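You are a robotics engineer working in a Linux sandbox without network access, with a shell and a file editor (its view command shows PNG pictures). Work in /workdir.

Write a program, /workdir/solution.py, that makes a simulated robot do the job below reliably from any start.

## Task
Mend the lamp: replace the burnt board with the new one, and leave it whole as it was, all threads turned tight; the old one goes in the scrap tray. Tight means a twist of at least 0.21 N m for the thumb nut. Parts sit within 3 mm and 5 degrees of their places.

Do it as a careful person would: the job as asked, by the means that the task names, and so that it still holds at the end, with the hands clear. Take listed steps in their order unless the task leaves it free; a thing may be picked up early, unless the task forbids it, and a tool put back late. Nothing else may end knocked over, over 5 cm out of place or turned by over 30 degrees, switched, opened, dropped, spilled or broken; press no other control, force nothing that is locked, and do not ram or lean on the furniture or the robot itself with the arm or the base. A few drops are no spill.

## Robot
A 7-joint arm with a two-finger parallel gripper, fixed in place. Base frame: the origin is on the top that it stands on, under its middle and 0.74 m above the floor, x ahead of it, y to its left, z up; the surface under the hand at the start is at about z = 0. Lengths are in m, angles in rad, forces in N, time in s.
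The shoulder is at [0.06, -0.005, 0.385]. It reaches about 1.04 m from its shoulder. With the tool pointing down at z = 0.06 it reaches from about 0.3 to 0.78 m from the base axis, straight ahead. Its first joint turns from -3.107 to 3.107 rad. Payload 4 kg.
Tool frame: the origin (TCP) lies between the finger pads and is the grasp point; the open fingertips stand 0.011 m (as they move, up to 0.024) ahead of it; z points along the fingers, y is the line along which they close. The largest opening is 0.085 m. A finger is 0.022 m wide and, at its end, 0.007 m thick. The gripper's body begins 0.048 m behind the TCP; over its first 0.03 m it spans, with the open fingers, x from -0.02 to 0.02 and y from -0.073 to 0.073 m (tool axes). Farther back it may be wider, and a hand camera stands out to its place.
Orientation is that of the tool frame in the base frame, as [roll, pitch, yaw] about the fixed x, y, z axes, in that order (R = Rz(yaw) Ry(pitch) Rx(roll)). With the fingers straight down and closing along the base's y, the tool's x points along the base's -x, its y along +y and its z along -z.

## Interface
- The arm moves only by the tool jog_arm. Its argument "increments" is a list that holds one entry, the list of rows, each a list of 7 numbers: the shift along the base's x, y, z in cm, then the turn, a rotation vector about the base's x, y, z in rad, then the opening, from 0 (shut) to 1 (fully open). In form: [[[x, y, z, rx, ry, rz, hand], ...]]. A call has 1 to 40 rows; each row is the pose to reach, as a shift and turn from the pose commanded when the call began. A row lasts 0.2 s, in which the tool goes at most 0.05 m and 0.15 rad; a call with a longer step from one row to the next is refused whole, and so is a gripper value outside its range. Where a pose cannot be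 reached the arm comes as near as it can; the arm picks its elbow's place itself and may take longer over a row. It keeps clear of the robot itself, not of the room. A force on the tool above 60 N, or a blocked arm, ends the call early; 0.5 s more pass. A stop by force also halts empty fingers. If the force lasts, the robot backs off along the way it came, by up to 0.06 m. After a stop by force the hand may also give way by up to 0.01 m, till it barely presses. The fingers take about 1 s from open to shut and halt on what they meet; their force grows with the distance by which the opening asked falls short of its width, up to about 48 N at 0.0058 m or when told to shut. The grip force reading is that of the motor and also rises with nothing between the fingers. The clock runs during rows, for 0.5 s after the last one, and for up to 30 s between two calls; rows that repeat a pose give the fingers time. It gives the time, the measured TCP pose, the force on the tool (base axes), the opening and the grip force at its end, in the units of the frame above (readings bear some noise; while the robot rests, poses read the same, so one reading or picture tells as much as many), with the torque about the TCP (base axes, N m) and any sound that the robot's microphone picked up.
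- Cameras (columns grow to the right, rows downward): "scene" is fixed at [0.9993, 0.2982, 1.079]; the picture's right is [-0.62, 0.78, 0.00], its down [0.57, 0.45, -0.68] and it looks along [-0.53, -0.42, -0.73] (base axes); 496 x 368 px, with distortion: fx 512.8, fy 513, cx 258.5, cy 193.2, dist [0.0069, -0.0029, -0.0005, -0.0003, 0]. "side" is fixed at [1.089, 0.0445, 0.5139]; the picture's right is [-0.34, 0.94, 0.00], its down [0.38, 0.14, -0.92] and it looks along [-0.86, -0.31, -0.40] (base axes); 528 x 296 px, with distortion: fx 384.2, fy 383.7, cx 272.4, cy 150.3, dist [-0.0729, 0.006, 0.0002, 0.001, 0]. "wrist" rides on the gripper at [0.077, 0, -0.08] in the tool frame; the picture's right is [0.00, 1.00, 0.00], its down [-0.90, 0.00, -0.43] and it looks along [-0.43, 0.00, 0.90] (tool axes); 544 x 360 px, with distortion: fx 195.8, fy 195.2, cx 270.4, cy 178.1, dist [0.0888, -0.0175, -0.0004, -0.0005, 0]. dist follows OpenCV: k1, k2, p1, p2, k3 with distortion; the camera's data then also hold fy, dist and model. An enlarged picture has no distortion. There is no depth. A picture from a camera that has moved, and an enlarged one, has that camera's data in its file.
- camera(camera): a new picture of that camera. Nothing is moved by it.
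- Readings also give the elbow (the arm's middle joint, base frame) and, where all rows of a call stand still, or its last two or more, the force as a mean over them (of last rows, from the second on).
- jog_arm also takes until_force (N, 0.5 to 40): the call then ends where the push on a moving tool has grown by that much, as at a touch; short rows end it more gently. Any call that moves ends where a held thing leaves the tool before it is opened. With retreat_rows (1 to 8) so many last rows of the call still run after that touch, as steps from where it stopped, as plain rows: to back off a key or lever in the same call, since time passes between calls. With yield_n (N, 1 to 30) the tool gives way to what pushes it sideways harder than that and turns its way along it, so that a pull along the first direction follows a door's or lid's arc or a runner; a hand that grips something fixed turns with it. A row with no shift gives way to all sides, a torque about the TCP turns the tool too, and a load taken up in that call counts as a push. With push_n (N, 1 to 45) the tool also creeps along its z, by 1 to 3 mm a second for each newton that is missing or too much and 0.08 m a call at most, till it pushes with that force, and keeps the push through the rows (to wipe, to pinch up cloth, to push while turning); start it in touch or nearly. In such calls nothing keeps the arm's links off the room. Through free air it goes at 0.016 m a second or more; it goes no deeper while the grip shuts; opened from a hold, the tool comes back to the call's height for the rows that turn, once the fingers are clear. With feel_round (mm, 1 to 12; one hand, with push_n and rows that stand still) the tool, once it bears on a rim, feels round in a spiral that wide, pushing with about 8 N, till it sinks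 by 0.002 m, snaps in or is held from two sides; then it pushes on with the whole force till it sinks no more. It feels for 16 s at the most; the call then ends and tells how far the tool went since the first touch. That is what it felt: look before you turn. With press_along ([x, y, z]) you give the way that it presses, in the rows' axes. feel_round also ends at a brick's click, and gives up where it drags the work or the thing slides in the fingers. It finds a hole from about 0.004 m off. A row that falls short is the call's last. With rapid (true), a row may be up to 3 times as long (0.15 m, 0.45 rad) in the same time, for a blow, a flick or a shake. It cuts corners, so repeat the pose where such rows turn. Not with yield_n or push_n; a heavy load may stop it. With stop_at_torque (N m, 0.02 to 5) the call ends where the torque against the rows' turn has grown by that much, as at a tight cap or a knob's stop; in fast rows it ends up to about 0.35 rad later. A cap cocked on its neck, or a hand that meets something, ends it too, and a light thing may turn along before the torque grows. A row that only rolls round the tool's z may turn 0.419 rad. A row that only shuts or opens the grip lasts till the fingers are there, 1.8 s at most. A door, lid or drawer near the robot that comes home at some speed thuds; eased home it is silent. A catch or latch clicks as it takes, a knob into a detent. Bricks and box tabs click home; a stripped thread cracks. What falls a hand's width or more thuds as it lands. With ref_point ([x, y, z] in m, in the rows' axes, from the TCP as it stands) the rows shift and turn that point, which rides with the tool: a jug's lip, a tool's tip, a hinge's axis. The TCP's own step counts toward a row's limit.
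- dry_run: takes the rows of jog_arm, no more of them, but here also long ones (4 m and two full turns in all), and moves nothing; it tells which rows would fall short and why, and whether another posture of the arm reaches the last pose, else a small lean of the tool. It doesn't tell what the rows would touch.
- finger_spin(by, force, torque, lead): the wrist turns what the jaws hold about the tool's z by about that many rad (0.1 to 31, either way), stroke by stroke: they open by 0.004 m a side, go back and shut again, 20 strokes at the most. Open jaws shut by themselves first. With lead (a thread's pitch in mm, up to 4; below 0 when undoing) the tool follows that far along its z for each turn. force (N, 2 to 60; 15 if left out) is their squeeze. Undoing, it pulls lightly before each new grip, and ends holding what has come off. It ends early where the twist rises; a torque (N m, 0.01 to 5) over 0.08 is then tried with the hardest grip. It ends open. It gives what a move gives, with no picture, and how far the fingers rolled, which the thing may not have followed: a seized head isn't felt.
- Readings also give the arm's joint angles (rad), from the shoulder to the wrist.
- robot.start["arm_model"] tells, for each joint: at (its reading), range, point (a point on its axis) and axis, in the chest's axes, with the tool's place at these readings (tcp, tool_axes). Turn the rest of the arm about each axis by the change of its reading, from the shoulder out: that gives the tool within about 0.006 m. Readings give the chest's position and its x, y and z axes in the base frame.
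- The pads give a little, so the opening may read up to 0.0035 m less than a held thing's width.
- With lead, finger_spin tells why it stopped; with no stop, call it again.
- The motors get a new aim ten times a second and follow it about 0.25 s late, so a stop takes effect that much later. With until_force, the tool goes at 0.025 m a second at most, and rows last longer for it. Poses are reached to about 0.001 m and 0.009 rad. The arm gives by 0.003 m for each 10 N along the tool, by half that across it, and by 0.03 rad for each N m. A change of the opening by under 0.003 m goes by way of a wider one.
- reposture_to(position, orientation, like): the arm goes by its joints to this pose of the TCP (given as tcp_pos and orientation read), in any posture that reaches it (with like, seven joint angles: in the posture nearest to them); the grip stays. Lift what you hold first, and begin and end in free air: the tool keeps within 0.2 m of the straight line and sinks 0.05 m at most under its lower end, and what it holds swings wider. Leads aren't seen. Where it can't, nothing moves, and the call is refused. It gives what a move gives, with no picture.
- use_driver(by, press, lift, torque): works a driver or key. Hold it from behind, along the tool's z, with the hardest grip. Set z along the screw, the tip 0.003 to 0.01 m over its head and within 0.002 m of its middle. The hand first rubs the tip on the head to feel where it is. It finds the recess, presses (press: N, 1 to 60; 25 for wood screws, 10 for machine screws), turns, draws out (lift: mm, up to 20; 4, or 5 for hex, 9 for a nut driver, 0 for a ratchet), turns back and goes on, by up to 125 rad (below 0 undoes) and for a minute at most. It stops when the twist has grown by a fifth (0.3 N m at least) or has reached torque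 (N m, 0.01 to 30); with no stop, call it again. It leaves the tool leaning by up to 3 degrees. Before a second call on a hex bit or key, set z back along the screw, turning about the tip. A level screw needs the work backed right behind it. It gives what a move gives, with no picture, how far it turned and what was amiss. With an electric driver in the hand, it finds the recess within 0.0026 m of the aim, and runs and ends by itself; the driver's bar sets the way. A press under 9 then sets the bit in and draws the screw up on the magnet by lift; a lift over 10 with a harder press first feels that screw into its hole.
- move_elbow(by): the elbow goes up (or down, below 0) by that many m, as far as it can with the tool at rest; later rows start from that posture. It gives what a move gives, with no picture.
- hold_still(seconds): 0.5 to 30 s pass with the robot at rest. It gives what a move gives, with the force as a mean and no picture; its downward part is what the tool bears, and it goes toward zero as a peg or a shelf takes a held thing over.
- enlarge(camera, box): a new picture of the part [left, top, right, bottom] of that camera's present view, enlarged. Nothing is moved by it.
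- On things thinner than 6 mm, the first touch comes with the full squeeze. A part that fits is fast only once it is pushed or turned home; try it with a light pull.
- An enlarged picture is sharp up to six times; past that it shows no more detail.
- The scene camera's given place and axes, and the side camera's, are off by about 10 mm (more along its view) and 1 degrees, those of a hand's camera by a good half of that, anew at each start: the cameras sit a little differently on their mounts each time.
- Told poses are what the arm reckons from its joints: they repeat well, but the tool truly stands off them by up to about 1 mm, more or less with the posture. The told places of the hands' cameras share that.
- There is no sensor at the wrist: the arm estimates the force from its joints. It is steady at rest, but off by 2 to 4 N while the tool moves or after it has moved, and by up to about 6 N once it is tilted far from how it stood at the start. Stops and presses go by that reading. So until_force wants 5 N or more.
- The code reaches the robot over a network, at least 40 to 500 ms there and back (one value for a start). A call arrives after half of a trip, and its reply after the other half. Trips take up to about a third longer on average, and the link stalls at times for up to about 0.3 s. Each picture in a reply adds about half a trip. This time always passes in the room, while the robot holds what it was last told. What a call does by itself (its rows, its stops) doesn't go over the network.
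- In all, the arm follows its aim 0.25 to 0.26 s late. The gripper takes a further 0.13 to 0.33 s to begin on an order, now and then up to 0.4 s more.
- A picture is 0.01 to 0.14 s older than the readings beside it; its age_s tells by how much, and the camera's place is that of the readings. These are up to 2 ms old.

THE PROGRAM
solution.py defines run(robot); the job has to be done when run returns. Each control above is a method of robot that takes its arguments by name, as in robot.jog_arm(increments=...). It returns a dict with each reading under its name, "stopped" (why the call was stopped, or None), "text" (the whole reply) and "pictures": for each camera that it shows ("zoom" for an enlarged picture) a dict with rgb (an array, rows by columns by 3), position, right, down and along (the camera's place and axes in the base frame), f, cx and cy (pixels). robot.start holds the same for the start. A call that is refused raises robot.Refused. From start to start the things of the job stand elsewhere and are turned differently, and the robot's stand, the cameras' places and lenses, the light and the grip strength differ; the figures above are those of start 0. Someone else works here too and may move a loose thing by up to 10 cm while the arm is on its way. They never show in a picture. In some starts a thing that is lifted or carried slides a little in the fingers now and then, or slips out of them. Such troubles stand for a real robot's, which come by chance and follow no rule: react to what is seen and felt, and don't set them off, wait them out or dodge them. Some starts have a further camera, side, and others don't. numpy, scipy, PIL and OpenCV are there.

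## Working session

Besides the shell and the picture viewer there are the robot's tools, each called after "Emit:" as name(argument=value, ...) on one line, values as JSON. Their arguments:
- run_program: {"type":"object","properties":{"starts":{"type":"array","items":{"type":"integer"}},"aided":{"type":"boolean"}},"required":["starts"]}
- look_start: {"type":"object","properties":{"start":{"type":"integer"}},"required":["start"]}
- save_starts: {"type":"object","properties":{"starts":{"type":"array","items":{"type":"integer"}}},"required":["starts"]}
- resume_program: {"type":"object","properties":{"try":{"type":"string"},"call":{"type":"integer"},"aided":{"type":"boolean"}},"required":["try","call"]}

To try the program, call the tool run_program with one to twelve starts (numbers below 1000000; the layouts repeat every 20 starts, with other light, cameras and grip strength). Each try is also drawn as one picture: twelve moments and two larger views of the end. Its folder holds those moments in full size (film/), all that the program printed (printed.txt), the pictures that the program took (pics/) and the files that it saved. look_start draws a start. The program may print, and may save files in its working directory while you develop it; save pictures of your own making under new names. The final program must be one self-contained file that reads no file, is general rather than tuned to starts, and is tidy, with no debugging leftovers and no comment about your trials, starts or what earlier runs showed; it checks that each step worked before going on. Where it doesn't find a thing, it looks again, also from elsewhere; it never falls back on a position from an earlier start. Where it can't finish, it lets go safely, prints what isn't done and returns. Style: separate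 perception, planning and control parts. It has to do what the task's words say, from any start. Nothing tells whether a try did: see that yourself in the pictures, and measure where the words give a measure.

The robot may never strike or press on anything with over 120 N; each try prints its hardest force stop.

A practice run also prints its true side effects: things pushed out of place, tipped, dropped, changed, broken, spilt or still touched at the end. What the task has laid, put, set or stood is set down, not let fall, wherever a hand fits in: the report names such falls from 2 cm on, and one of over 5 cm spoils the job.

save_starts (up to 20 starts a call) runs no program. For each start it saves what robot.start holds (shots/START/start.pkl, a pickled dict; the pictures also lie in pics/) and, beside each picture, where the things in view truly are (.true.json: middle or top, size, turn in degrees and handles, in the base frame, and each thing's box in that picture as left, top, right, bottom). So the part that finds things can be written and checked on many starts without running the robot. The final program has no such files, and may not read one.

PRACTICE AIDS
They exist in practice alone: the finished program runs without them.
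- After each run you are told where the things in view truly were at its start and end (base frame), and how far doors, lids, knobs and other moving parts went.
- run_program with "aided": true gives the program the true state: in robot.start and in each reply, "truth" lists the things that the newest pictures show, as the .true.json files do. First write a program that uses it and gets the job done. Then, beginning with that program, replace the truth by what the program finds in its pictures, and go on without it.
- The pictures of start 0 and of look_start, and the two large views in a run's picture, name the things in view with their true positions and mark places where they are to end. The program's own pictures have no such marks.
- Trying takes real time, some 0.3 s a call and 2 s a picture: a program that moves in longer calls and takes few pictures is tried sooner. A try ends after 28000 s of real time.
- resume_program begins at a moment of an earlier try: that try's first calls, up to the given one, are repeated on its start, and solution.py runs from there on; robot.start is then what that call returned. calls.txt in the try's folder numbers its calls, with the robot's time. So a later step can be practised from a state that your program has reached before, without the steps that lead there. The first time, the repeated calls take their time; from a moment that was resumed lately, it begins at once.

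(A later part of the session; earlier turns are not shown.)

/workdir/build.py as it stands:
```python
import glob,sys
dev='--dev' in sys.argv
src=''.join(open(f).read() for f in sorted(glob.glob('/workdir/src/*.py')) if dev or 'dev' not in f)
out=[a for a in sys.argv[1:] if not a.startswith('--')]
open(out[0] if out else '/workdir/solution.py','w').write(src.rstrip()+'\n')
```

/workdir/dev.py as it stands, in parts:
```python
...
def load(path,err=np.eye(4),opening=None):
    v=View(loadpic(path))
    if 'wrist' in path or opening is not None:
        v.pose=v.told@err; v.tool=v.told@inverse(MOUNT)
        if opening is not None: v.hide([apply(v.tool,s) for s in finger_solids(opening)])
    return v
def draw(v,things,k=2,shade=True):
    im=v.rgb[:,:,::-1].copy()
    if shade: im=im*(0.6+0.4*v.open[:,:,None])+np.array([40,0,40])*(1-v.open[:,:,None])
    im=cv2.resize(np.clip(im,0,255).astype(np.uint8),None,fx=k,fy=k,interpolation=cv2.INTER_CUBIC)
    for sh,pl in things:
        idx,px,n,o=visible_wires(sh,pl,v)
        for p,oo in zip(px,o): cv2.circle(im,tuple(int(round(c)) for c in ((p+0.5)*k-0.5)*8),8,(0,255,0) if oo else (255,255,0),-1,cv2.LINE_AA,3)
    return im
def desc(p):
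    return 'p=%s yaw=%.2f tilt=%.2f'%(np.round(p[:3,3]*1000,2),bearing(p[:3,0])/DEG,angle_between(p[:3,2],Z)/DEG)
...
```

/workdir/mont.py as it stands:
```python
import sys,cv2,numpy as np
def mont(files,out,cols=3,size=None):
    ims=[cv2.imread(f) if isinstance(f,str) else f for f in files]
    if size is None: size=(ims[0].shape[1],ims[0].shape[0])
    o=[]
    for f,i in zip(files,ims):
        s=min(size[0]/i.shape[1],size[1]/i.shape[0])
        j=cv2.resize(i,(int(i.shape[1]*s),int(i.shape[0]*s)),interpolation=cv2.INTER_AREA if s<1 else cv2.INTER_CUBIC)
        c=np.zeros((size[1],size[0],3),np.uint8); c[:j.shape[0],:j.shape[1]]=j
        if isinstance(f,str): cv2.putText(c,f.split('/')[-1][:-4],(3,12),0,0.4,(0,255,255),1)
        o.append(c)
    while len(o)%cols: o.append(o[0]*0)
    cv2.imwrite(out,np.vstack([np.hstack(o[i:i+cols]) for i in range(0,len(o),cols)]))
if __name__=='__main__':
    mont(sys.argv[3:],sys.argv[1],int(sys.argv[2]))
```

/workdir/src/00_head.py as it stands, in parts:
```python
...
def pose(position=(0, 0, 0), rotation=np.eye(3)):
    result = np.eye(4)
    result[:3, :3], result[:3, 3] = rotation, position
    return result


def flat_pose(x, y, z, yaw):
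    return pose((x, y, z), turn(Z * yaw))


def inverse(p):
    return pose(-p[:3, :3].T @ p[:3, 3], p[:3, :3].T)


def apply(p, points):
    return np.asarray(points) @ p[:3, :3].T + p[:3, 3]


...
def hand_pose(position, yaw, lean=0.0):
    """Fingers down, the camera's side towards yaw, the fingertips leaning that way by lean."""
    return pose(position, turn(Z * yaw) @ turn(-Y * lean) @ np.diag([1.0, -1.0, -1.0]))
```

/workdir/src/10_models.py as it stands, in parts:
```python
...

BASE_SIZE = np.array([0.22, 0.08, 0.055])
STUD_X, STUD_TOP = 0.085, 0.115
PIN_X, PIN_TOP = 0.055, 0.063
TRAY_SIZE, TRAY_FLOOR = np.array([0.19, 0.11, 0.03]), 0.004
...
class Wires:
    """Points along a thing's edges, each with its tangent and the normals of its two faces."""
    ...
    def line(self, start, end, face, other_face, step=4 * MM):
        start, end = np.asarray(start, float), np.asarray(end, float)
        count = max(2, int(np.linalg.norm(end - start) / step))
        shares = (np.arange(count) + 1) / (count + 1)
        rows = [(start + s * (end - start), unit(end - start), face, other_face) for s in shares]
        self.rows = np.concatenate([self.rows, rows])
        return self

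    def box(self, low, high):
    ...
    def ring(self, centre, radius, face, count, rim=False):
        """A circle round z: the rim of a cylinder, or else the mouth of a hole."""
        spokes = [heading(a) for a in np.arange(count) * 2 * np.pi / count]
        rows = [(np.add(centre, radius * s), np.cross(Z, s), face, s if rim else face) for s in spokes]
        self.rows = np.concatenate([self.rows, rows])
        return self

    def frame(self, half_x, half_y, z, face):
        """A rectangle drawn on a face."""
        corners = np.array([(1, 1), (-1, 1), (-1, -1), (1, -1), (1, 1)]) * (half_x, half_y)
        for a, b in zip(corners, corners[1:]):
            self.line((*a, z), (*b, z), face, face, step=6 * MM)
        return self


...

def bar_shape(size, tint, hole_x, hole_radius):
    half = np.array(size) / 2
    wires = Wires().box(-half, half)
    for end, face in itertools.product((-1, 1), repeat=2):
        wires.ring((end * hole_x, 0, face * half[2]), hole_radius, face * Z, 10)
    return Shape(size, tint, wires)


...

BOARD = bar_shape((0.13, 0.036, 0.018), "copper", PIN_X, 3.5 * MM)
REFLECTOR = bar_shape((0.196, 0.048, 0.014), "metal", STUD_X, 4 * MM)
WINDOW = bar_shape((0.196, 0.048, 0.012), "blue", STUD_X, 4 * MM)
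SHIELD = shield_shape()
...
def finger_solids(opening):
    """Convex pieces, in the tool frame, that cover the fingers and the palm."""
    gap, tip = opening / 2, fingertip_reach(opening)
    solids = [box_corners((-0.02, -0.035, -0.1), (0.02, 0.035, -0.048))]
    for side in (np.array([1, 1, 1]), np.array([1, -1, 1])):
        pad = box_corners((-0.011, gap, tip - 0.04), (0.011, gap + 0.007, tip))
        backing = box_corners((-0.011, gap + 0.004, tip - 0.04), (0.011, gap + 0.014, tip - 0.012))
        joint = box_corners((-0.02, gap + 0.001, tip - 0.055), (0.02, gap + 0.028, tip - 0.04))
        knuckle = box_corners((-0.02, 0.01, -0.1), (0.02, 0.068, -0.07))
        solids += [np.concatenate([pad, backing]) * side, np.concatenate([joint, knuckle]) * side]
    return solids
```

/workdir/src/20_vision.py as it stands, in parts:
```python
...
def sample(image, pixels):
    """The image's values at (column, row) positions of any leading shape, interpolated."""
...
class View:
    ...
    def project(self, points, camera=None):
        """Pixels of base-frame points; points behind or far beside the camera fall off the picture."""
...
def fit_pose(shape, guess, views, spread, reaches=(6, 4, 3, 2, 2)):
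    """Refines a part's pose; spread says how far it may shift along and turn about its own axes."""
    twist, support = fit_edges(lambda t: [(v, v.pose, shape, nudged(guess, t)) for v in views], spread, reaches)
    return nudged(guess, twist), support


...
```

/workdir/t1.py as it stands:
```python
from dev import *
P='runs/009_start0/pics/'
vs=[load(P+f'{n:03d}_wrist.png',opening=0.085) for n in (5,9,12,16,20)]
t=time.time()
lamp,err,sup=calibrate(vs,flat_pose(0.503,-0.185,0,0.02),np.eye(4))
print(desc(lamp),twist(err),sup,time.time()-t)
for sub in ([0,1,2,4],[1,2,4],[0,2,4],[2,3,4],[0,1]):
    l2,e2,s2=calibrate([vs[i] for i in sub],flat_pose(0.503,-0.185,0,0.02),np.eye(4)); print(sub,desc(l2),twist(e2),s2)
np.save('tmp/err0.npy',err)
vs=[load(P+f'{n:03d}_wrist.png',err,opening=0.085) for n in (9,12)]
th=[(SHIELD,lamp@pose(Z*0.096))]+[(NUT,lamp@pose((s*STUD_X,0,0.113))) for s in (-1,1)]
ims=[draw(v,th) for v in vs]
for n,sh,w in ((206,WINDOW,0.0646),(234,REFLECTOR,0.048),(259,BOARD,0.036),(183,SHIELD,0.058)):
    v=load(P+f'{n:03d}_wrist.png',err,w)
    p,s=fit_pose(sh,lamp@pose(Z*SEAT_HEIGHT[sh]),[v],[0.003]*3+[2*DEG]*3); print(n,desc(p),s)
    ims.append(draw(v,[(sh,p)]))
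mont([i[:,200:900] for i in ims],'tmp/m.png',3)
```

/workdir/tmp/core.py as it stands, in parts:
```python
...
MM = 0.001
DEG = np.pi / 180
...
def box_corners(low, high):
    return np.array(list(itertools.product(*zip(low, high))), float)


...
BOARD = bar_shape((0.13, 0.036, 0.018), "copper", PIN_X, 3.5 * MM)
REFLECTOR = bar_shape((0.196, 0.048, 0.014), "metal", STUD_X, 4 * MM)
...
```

View /workdir/tmp/m.png

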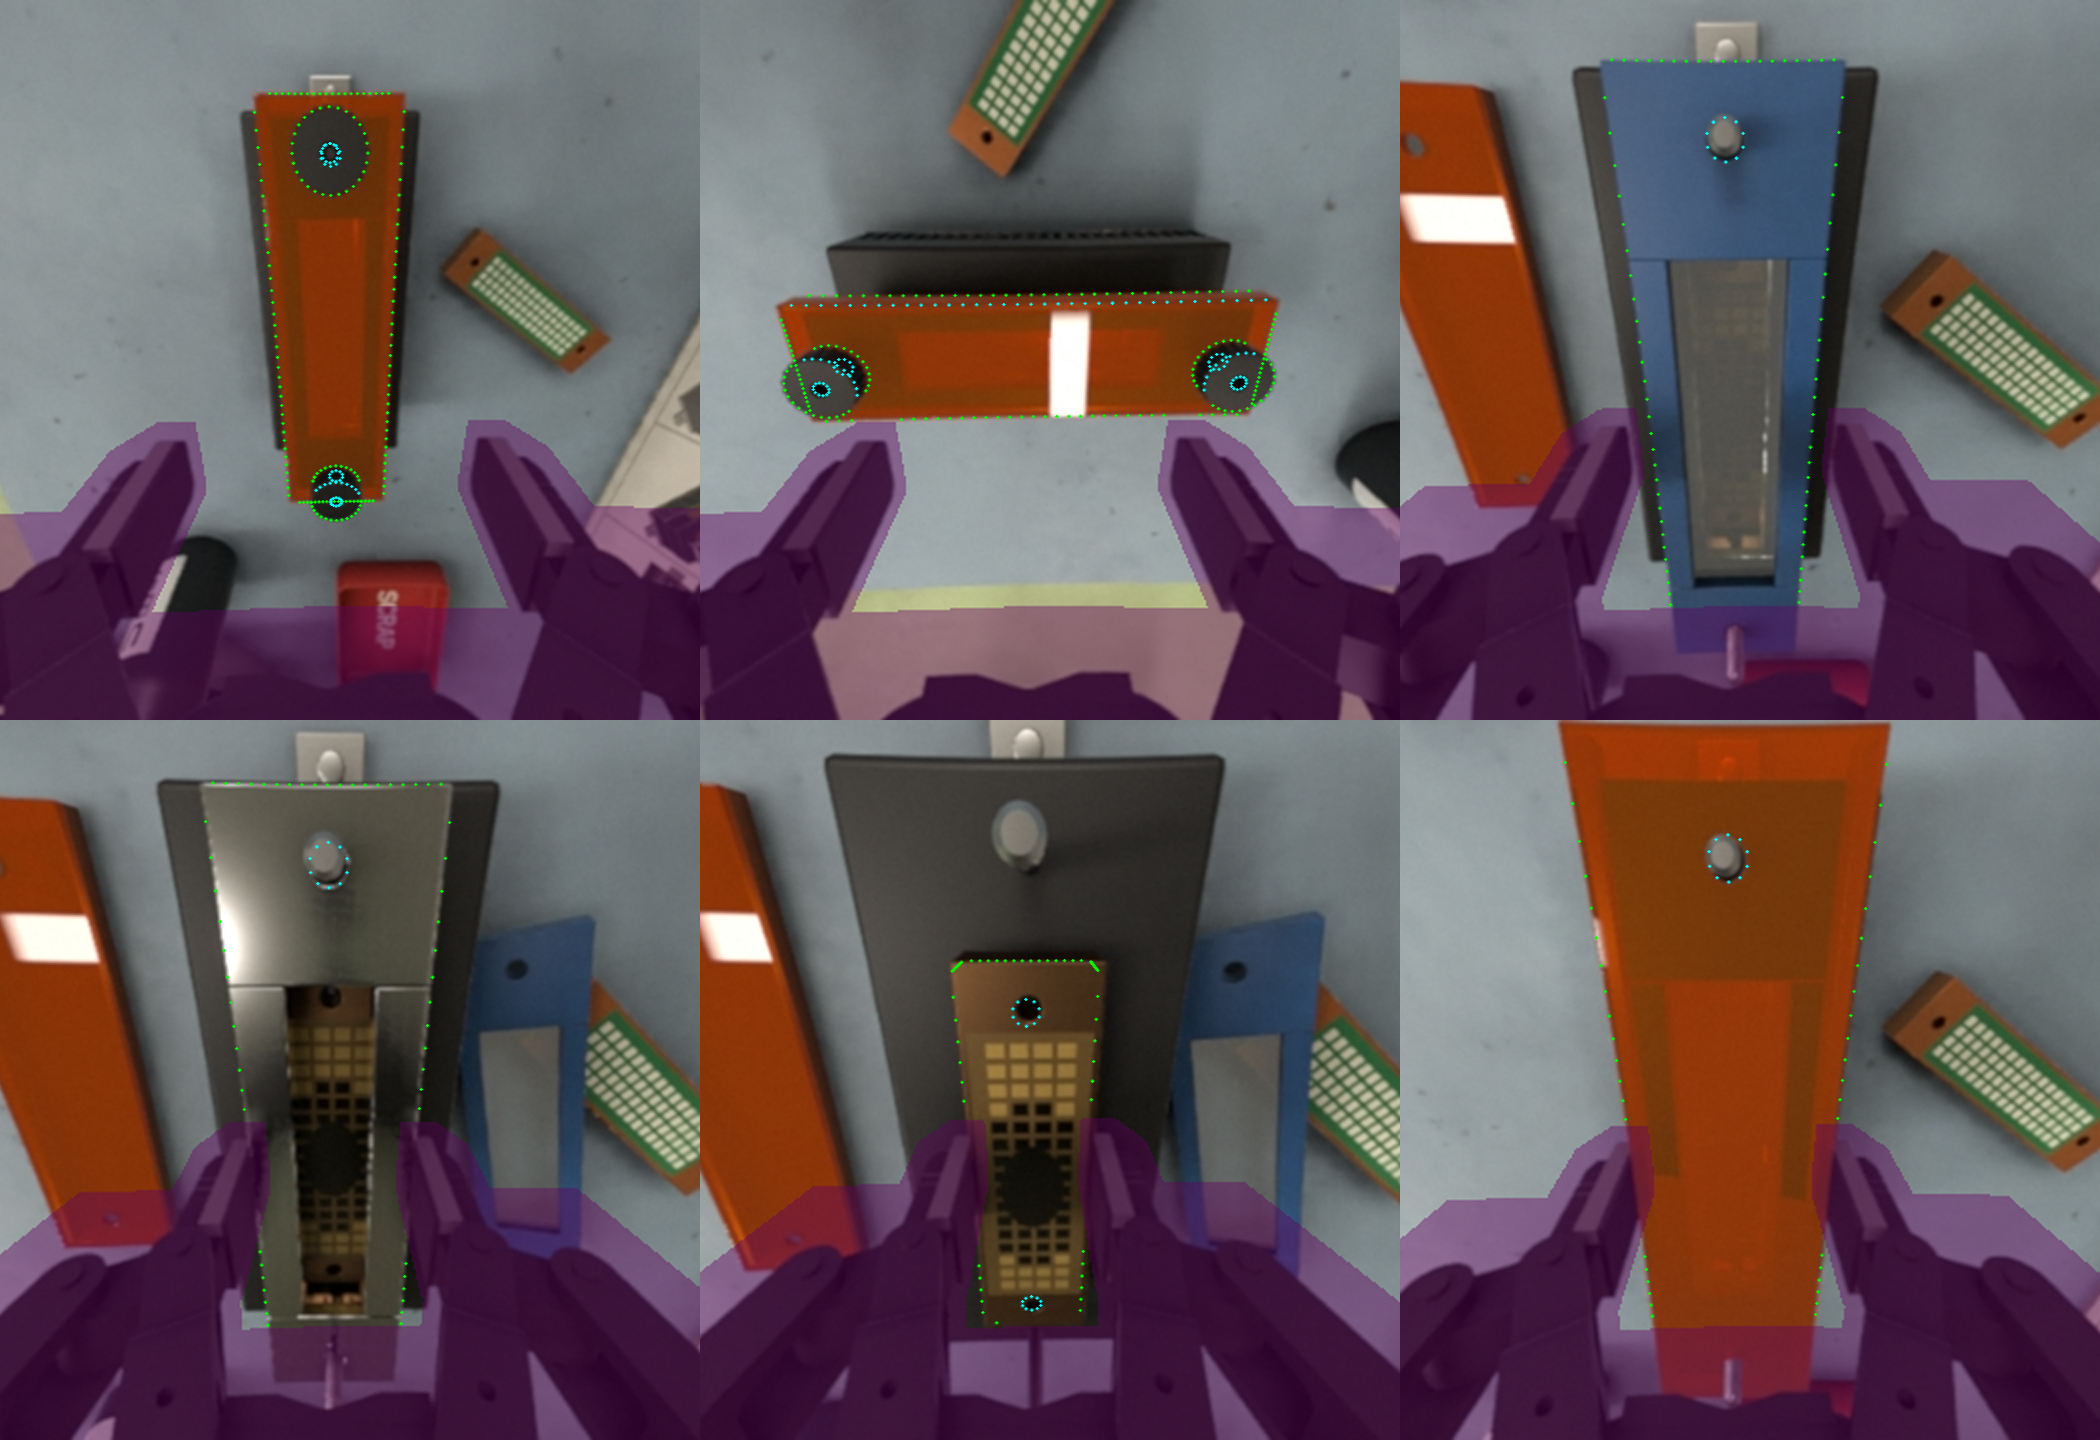

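```bash
cd /workdir; cat > t2.py <<'EOF'
from dev import *
P='runs/009_start0/pics/'; err=np.load('tmp/err0.npy')
def ortho(v,place,hx=0.125,hy=0.045,res=0.00016):
    xs=np.arange(-hx,hx,res); ys=np.arange(hy,-hy,-res)
    g=np.stack([*np.meshgrid(xs,ys),np.zeros((len(ys),len(xs)))],-1)
    im=np.clip(sample(v.rgb,v.project(apply(place,g.reshape(-1,3))).reshape(len(ys),len(xs),2))[:,:,::-1]*1.4,0,255).astype(np.uint8).copy()
    for x in np.arange(-120,121,10):
        u=int((x*1e-3+hx)/res); cv2.line(im,(u,len(ys)//2-4),(u,len(ys)//2+4),(0,255,255),1); cv2.putText(im,str(x),(u-10,12),0,0.35,(0,255,255),1); cv2.line(im,(u,14),(u,22),(0,255,255),1)
    for y in np.arange(-40,41,5):
        w=int((hy-y*1e-3)/res)
        for x in (0.0,0.04):
            u=int((x+hx)/res); cv2.line(im,(u-4,w),(u+4,w),(0,255,255),1)
    return im
L=flat_pose(0.501,-0.1867,0,0.003)
ims=[]
v=load(P+'284_wrist.png',err); ims.append(ortho(v,L@pose(Z*0.055)))
v=load(P+'206_wrist.png',err); ims.append(ortho(v,L@pose(Z*0.099),hy=0.028))
v=load(P+'240_wrist.png',err,0.048); g=v.tool@inverse(hand_pose((0.5006,-0.187,0.0972),0))@L@pose(Z*0.08); p,s=fit_pose(REFLECTOR,g,[v],[0.002]*3+[1*DEG]*3); ims.append(ortho(v,p@pose(Z*0.007),hy=0.028))
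v=load(P+'003_wrist.png'.replace('009_start0','004_start0') if False else 'runs/004_start0/pics/003_wrist.png',err,0.047); 
v=load(P+'009_wrist.png',err,0.085); p,s=fit_pose(BOARD,flat_pose(0.491,-0.325,0.009,53*DEG),[v,load(P+'012_wrist.png',err,0.085),load(P+'020_wrist.png',err,0.085)],[0.003,0.003,1e-4,1e-4,1e-4,2*DEG]); print(desc(p),s); ims.append(ortho(v,p@pose(Z*0.009),hy=0.022))
v=load(P+'259_wrist.png',err); ims.append(ortho(v,L@pose(Z*0.073),hy=0.022))
cv2.imwrite('tmp/m.png',np.vstack(ims))
EOF
python3 t2.py
```

```text
p=[ 491.58 -325.4     9.01] yaw=52.80 tilt=0.00 0.8976744186046511
```

View /workdir/tmp/m.png

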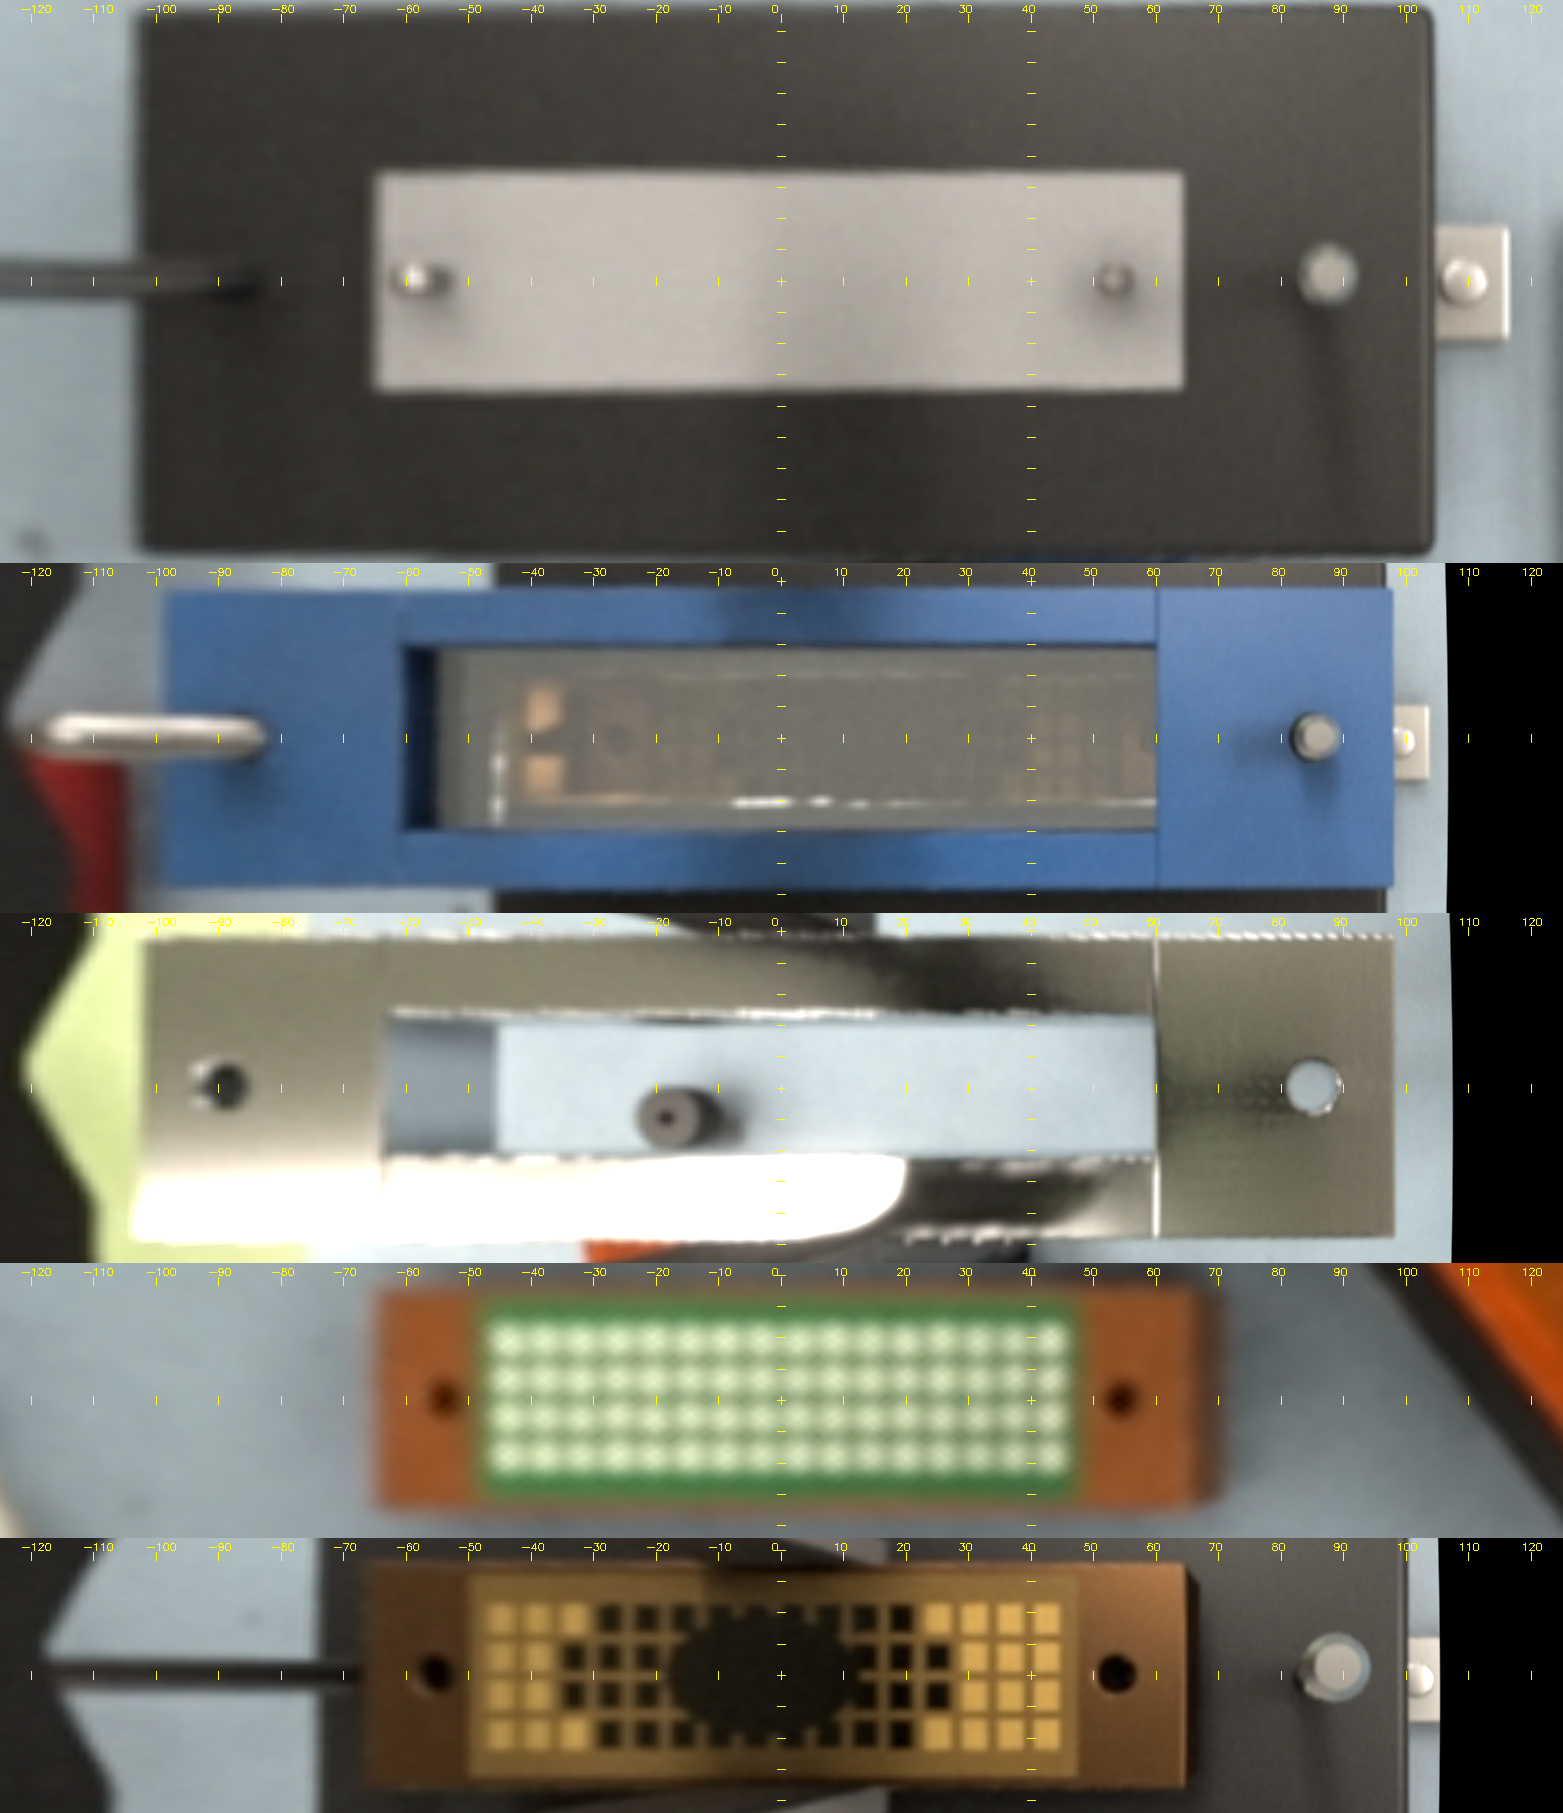

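```bash
cd /workdir
python3 - <<'EOF'
import re
p='/workdir/src/10_models.py'; s=open(p).read()
s=s.replace("BASE_SIZE = np.array([0.22, 0.08, 0.055])","BASE_SIZE = np.array([0.21, 0.09, 0.055])").replace("PIN_X, PIN_TOP = 0.055, 0.063","PIN_X, PIN_TOP = 0.054, 0.063")
s=s.replace('''def bar_shape(size, tint, hole_x, hole_radius):
    half = np.array(size) / 2
    wires = Wires().box(-half, half)
    for end, face in itertools.product((-1, 1), repeat=2):
        wires.ring((end * hole_x, 0, face * half[2]), hole_radius, face * Z, 10)
''','''def bar_shape(size, tint, hole_x, hole_radius, opening=None):
    """A bar with a hole near each end and perhaps an oblong opening between them."""
    half = np.array(size) / 2
    wires = Wires().box(-half, half)
    for face in (-1, 1):
        for end in (-1, 1):
            wires.ring((end * hole_x, 0, face * half[2]), hole_radius, face * Z, 10)
        if opening:
            wires.frame(*opening, face * half[2], face * Z)
''')
s=s.replace('''PIN_X, 3.5 * MM)''','''PIN_X, 3.2 * MM)''').replace('''"metal", STUD_X, 4 * MM)''','''"metal", STUD_X, 4 * MM, (0.06, 0.0115))''').replace('''"blue", STUD_X, 4 * MM)''','''"blue", STUD_X, 4 * MM, (0.06, 0.015))''')
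s=s.replace("self.line((*a, z), (*b, z), face, face, step=6 * MM)","self.line((*a, z), (*b, z), face, face, step=6 * MM if a[1] == b[1] else 2.5 * MM)")
s=s.replace("(0.02, 0.035, -0.048))]","(0.02, 0.035, -0.056))]")
s=s.replace("joint = box_corners((-0.02, gap + 0.001, tip - 0.055), (0.02, gap + 0.028, tip - 0.04))","joint = box_corners((-0.016, gap + 0.001, tip - 0.055), (0.016, gap + 0.022, tip - 0.043))")
s=s.replace("knuckle = box_corners((-0.02, 0.01, -0.1), (0.02, 0.068, -0.07))","knuckle = box_corners((-0.02, 0.01, -0.1), (0.02, 0.06, -0.075))")
open(p,'w').write(s)
EOF
cat > t3.py <<'EOF'
from dev import *
ims=[]
for s in range(20):
    row=[]
    for c in ('wrist','scene'):
        im=cv2.imread(f'shots/{s}/pics/000_{c}.png')[:,:,::-1].astype(np.float32)
        im=cv2.GaussianBlur(im,(0,0),1.2)+4
        a=np.log(im[...,0]/im[...,1]); b=np.log(im[...,2]/im[...,1]); ok=im[...,1]>50
        H=np.histogram2d(a[ok],b[ok],bins=100,range=[[-.5,.5],[-.6,.4]])[0]; H=ndimage.gaussian_filter(H,1.2)
        pk=np.argwhere((H==ndimage.maximum_filter(H,5))&(H>H.max()*0.08)); pk=sorted(pk,key=lambda p:-H[tuple(p)])[:4]
        row.append(' '.join('(%.2f,%.2f|%d)'%(p[0]/100-.495,p[1]/100-.595,np.median(im[...,1][ok&(abs(a-(p[0]/100-.495))<.02)&(abs(b-(p[1]/100-.595))<.02)])) for p in pk))
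    print(s,'W',row[0].ljust(70),'S',row[1])
mont([f'shots/{s}/pics/000_wrist.png' for s in range(20)],'tmp/m.png',5,(340,225))
EOF
python3 t3.py
```

```text
0 W (-0.07,0.02|139) (0.06,-0.10|165) (-0.03,-0.32|177)                    S (-0.03,-0.01|120) (0.11,-0.12|113) (-0.01,-0.40|134) (0.10,-0.18|111)
1 W (0.07,-0.13|187) (-0.04,-0.02|145) (-0.03,-0.35|196)                   S (-0.04,0.01|121) (-0.03,-0.35|161) (0.08,-0.11|108)
2 W (-0.12,0.06|150) (0.01,-0.03|111)                                      S (-0.09,0.05|139) (0.05,-0.07|133) (-0.07,-0.29|188)
3 W (-0.05,0.03|128) (-0.02,-0.30|162) (0.07,-0.09|161)                    S (-0.10,0.04|122) (-0.08,-0.31|164) (0.04,-0.07|117)
4 W (-0.09,0.06|140) (-0.07,-0.28|177) (0.04,-0.07|177)                    S (-0.09,0.04|137) (0.04,-0.08|122) (-0.08,-0.34|165) (0.03,-0.14|125)
5 W (-0.09,0.05|124) (0.04,-0.07|119) (-0.07,-0.31|161)                    S (-0.15,0.08|128) (-0.01,-0.04|107) (-0.12,-0.31|132) (-0.03,-0.09|99)
6 W (-0.10,0.06|130) (0.03,-0.06|161) (-0.08,-0.28|174)                    S (-0.09,0.04|120) (0.06,-0.08|110) (-0.05,-0.30|175)
7 W (-0.04,0.01|144) (0.07,-0.10|113) (-0.03,-0.30|191) (-0.04,-0.38|163)  S (-0.09,0.06|119) (0.05,-0.06|106) (-0.08,-0.33|150) (0.03,-0.12|108)
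8 W (-0.17,0.10|131) (-0.15,-0.23|164) (-0.04,-0.02|175)                   S (-0.15,0.08|119) (-0.10,-0.26|151) (-0.01,-0.03|101) (-0.08,-0.06|61)
9 W (-0.09,0.03|147) (0.04,-0.10|160) (-0.05,-0.31|174)                    S (-0.09,0.04|138) (0.05,-0.08|117) (-0.08,-0.35|151) (0.03,-0.14|116)
10 W (0.06,-0.10|85) (-0.09,0.01|101)                                       S (-0.15,0.06|134) (-0.12,-0.34|141) (-0.01,-0.06|108) (-0.03,-0.12|115)
11 W (-0.15,0.08|138) (-0.01,-0.03|118) (-0.11,-0.24|180)                   S (-0.14,0.07|110) (-0.09,-0.27|151) (0.01,-0.05|105)
12 W (-0.09,0.04|131) (-0.05,-0.31|160) (0.04,-0.08|156)                    S (-0.14,0.05|127) (-0.02,-0.07|131) (-0.11,-0.34|139)
13 W (-0.08,0.02|132) (0.06,-0.09|117) (-0.04,-0.29|182) (-0.07,-0.36|166)  S (-0.10,0.03|130) (0.05,-0.09|112) (-0.08,-0.36|147)
14 W (-0.14,0.08|131) (-0.11,-0.27|166) (-0.02,-0.04|177)                   S (-0.12,0.05|125) (-0.10,-0.34|139) (0.02,-0.07|132)
15 W (-0.09,0.02|118) (0.04,-0.10|147) (-0.07,-0.33|158)                    S (-0.09,0.05|116) (-0.04,-0.29|153) (0.06,-0.07|102)
16 W (-0.09,0.04|137) (0.04,-0.08|140)                                      S (-0.15,0.09|115) (-0.12,-0.26|152) (-0.02,-0.03|104)
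17 W (-0.07,0.02|143) (0.06,-0.10|166) (-0.03,-0.32|167)                    S (-0.09,0.04|125) (-0.07,-0.34|159) (0.05,-0.09|104)
18 W (-0.07,0.02|140) (-0.03,-0.32|176)                                     S (-0.08,0.04|138) (0.07,-0.07|120) (-0.05,-0.34|147)
19 W (-0.12,0.04|132) (0.01,-0.08|145) (-0.12,-0.38|138)                    S (-0.05,0.03|108) (-0.02,-0.30|142) (0.08,-0.09|104)
```

View /workdir/tmp/m.png

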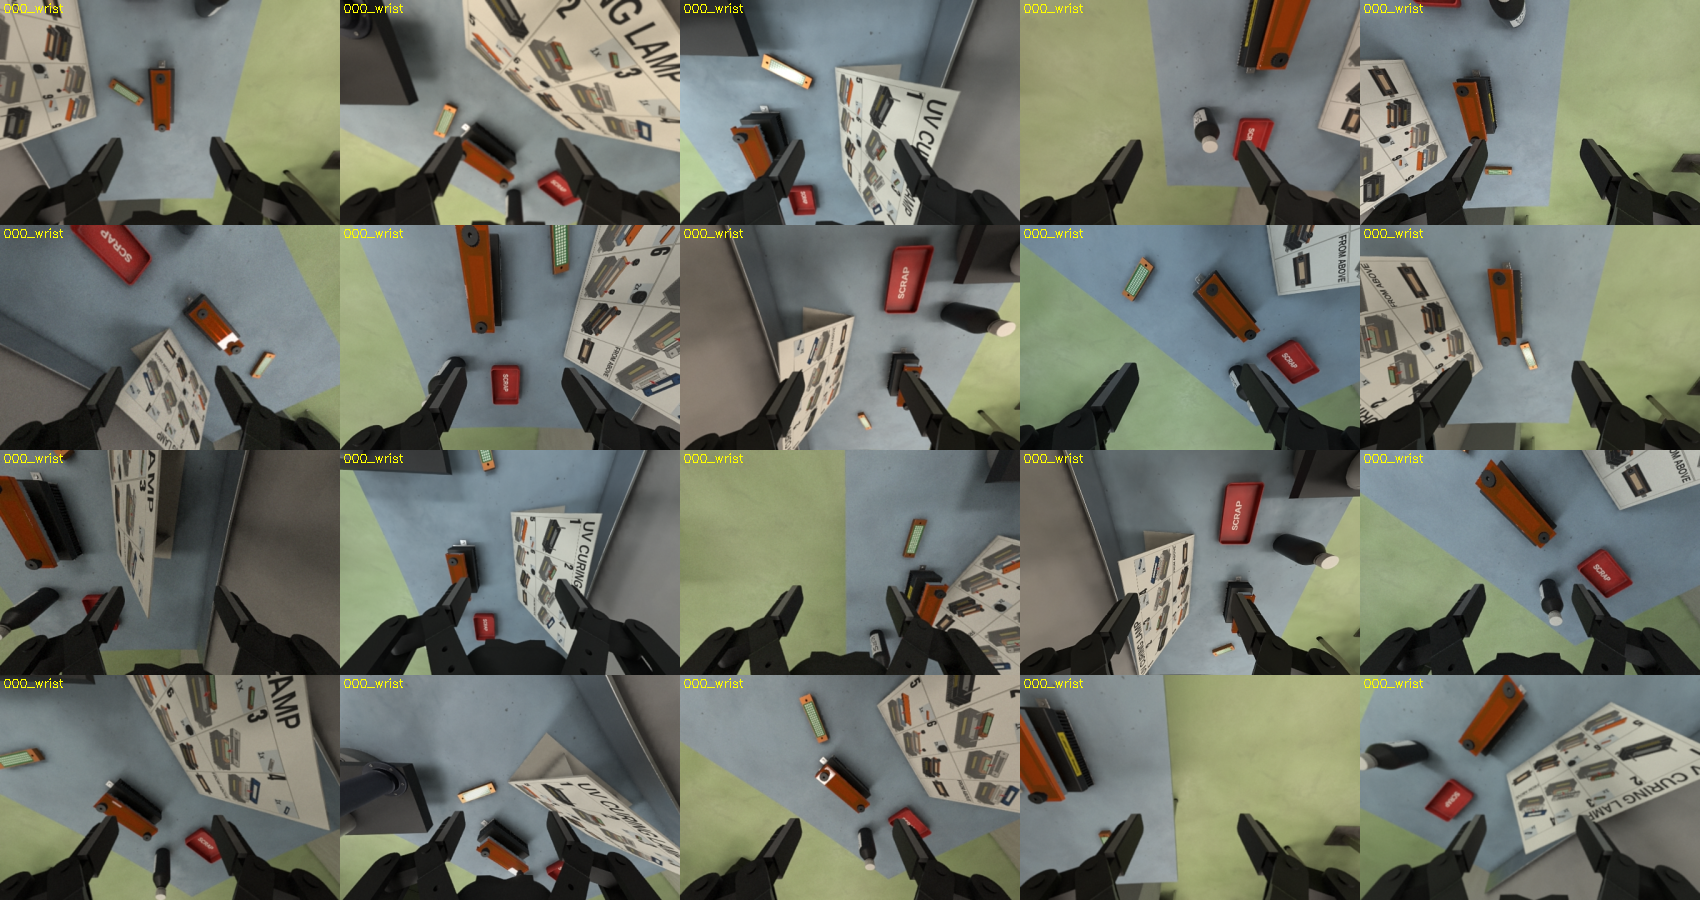

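```bash
cd /workdir; ls; wc -l src/*.py
```

```text
__pycache__
build.py
dev.py
mont.py
pics
runs
shots
solution.py
src
start0
t1.py
t2.py
t3.py
tmp
xlib.py
  116 src/00_head.py
  133 src/10_models.py
  181 src/20_vision.py
  430 total
```

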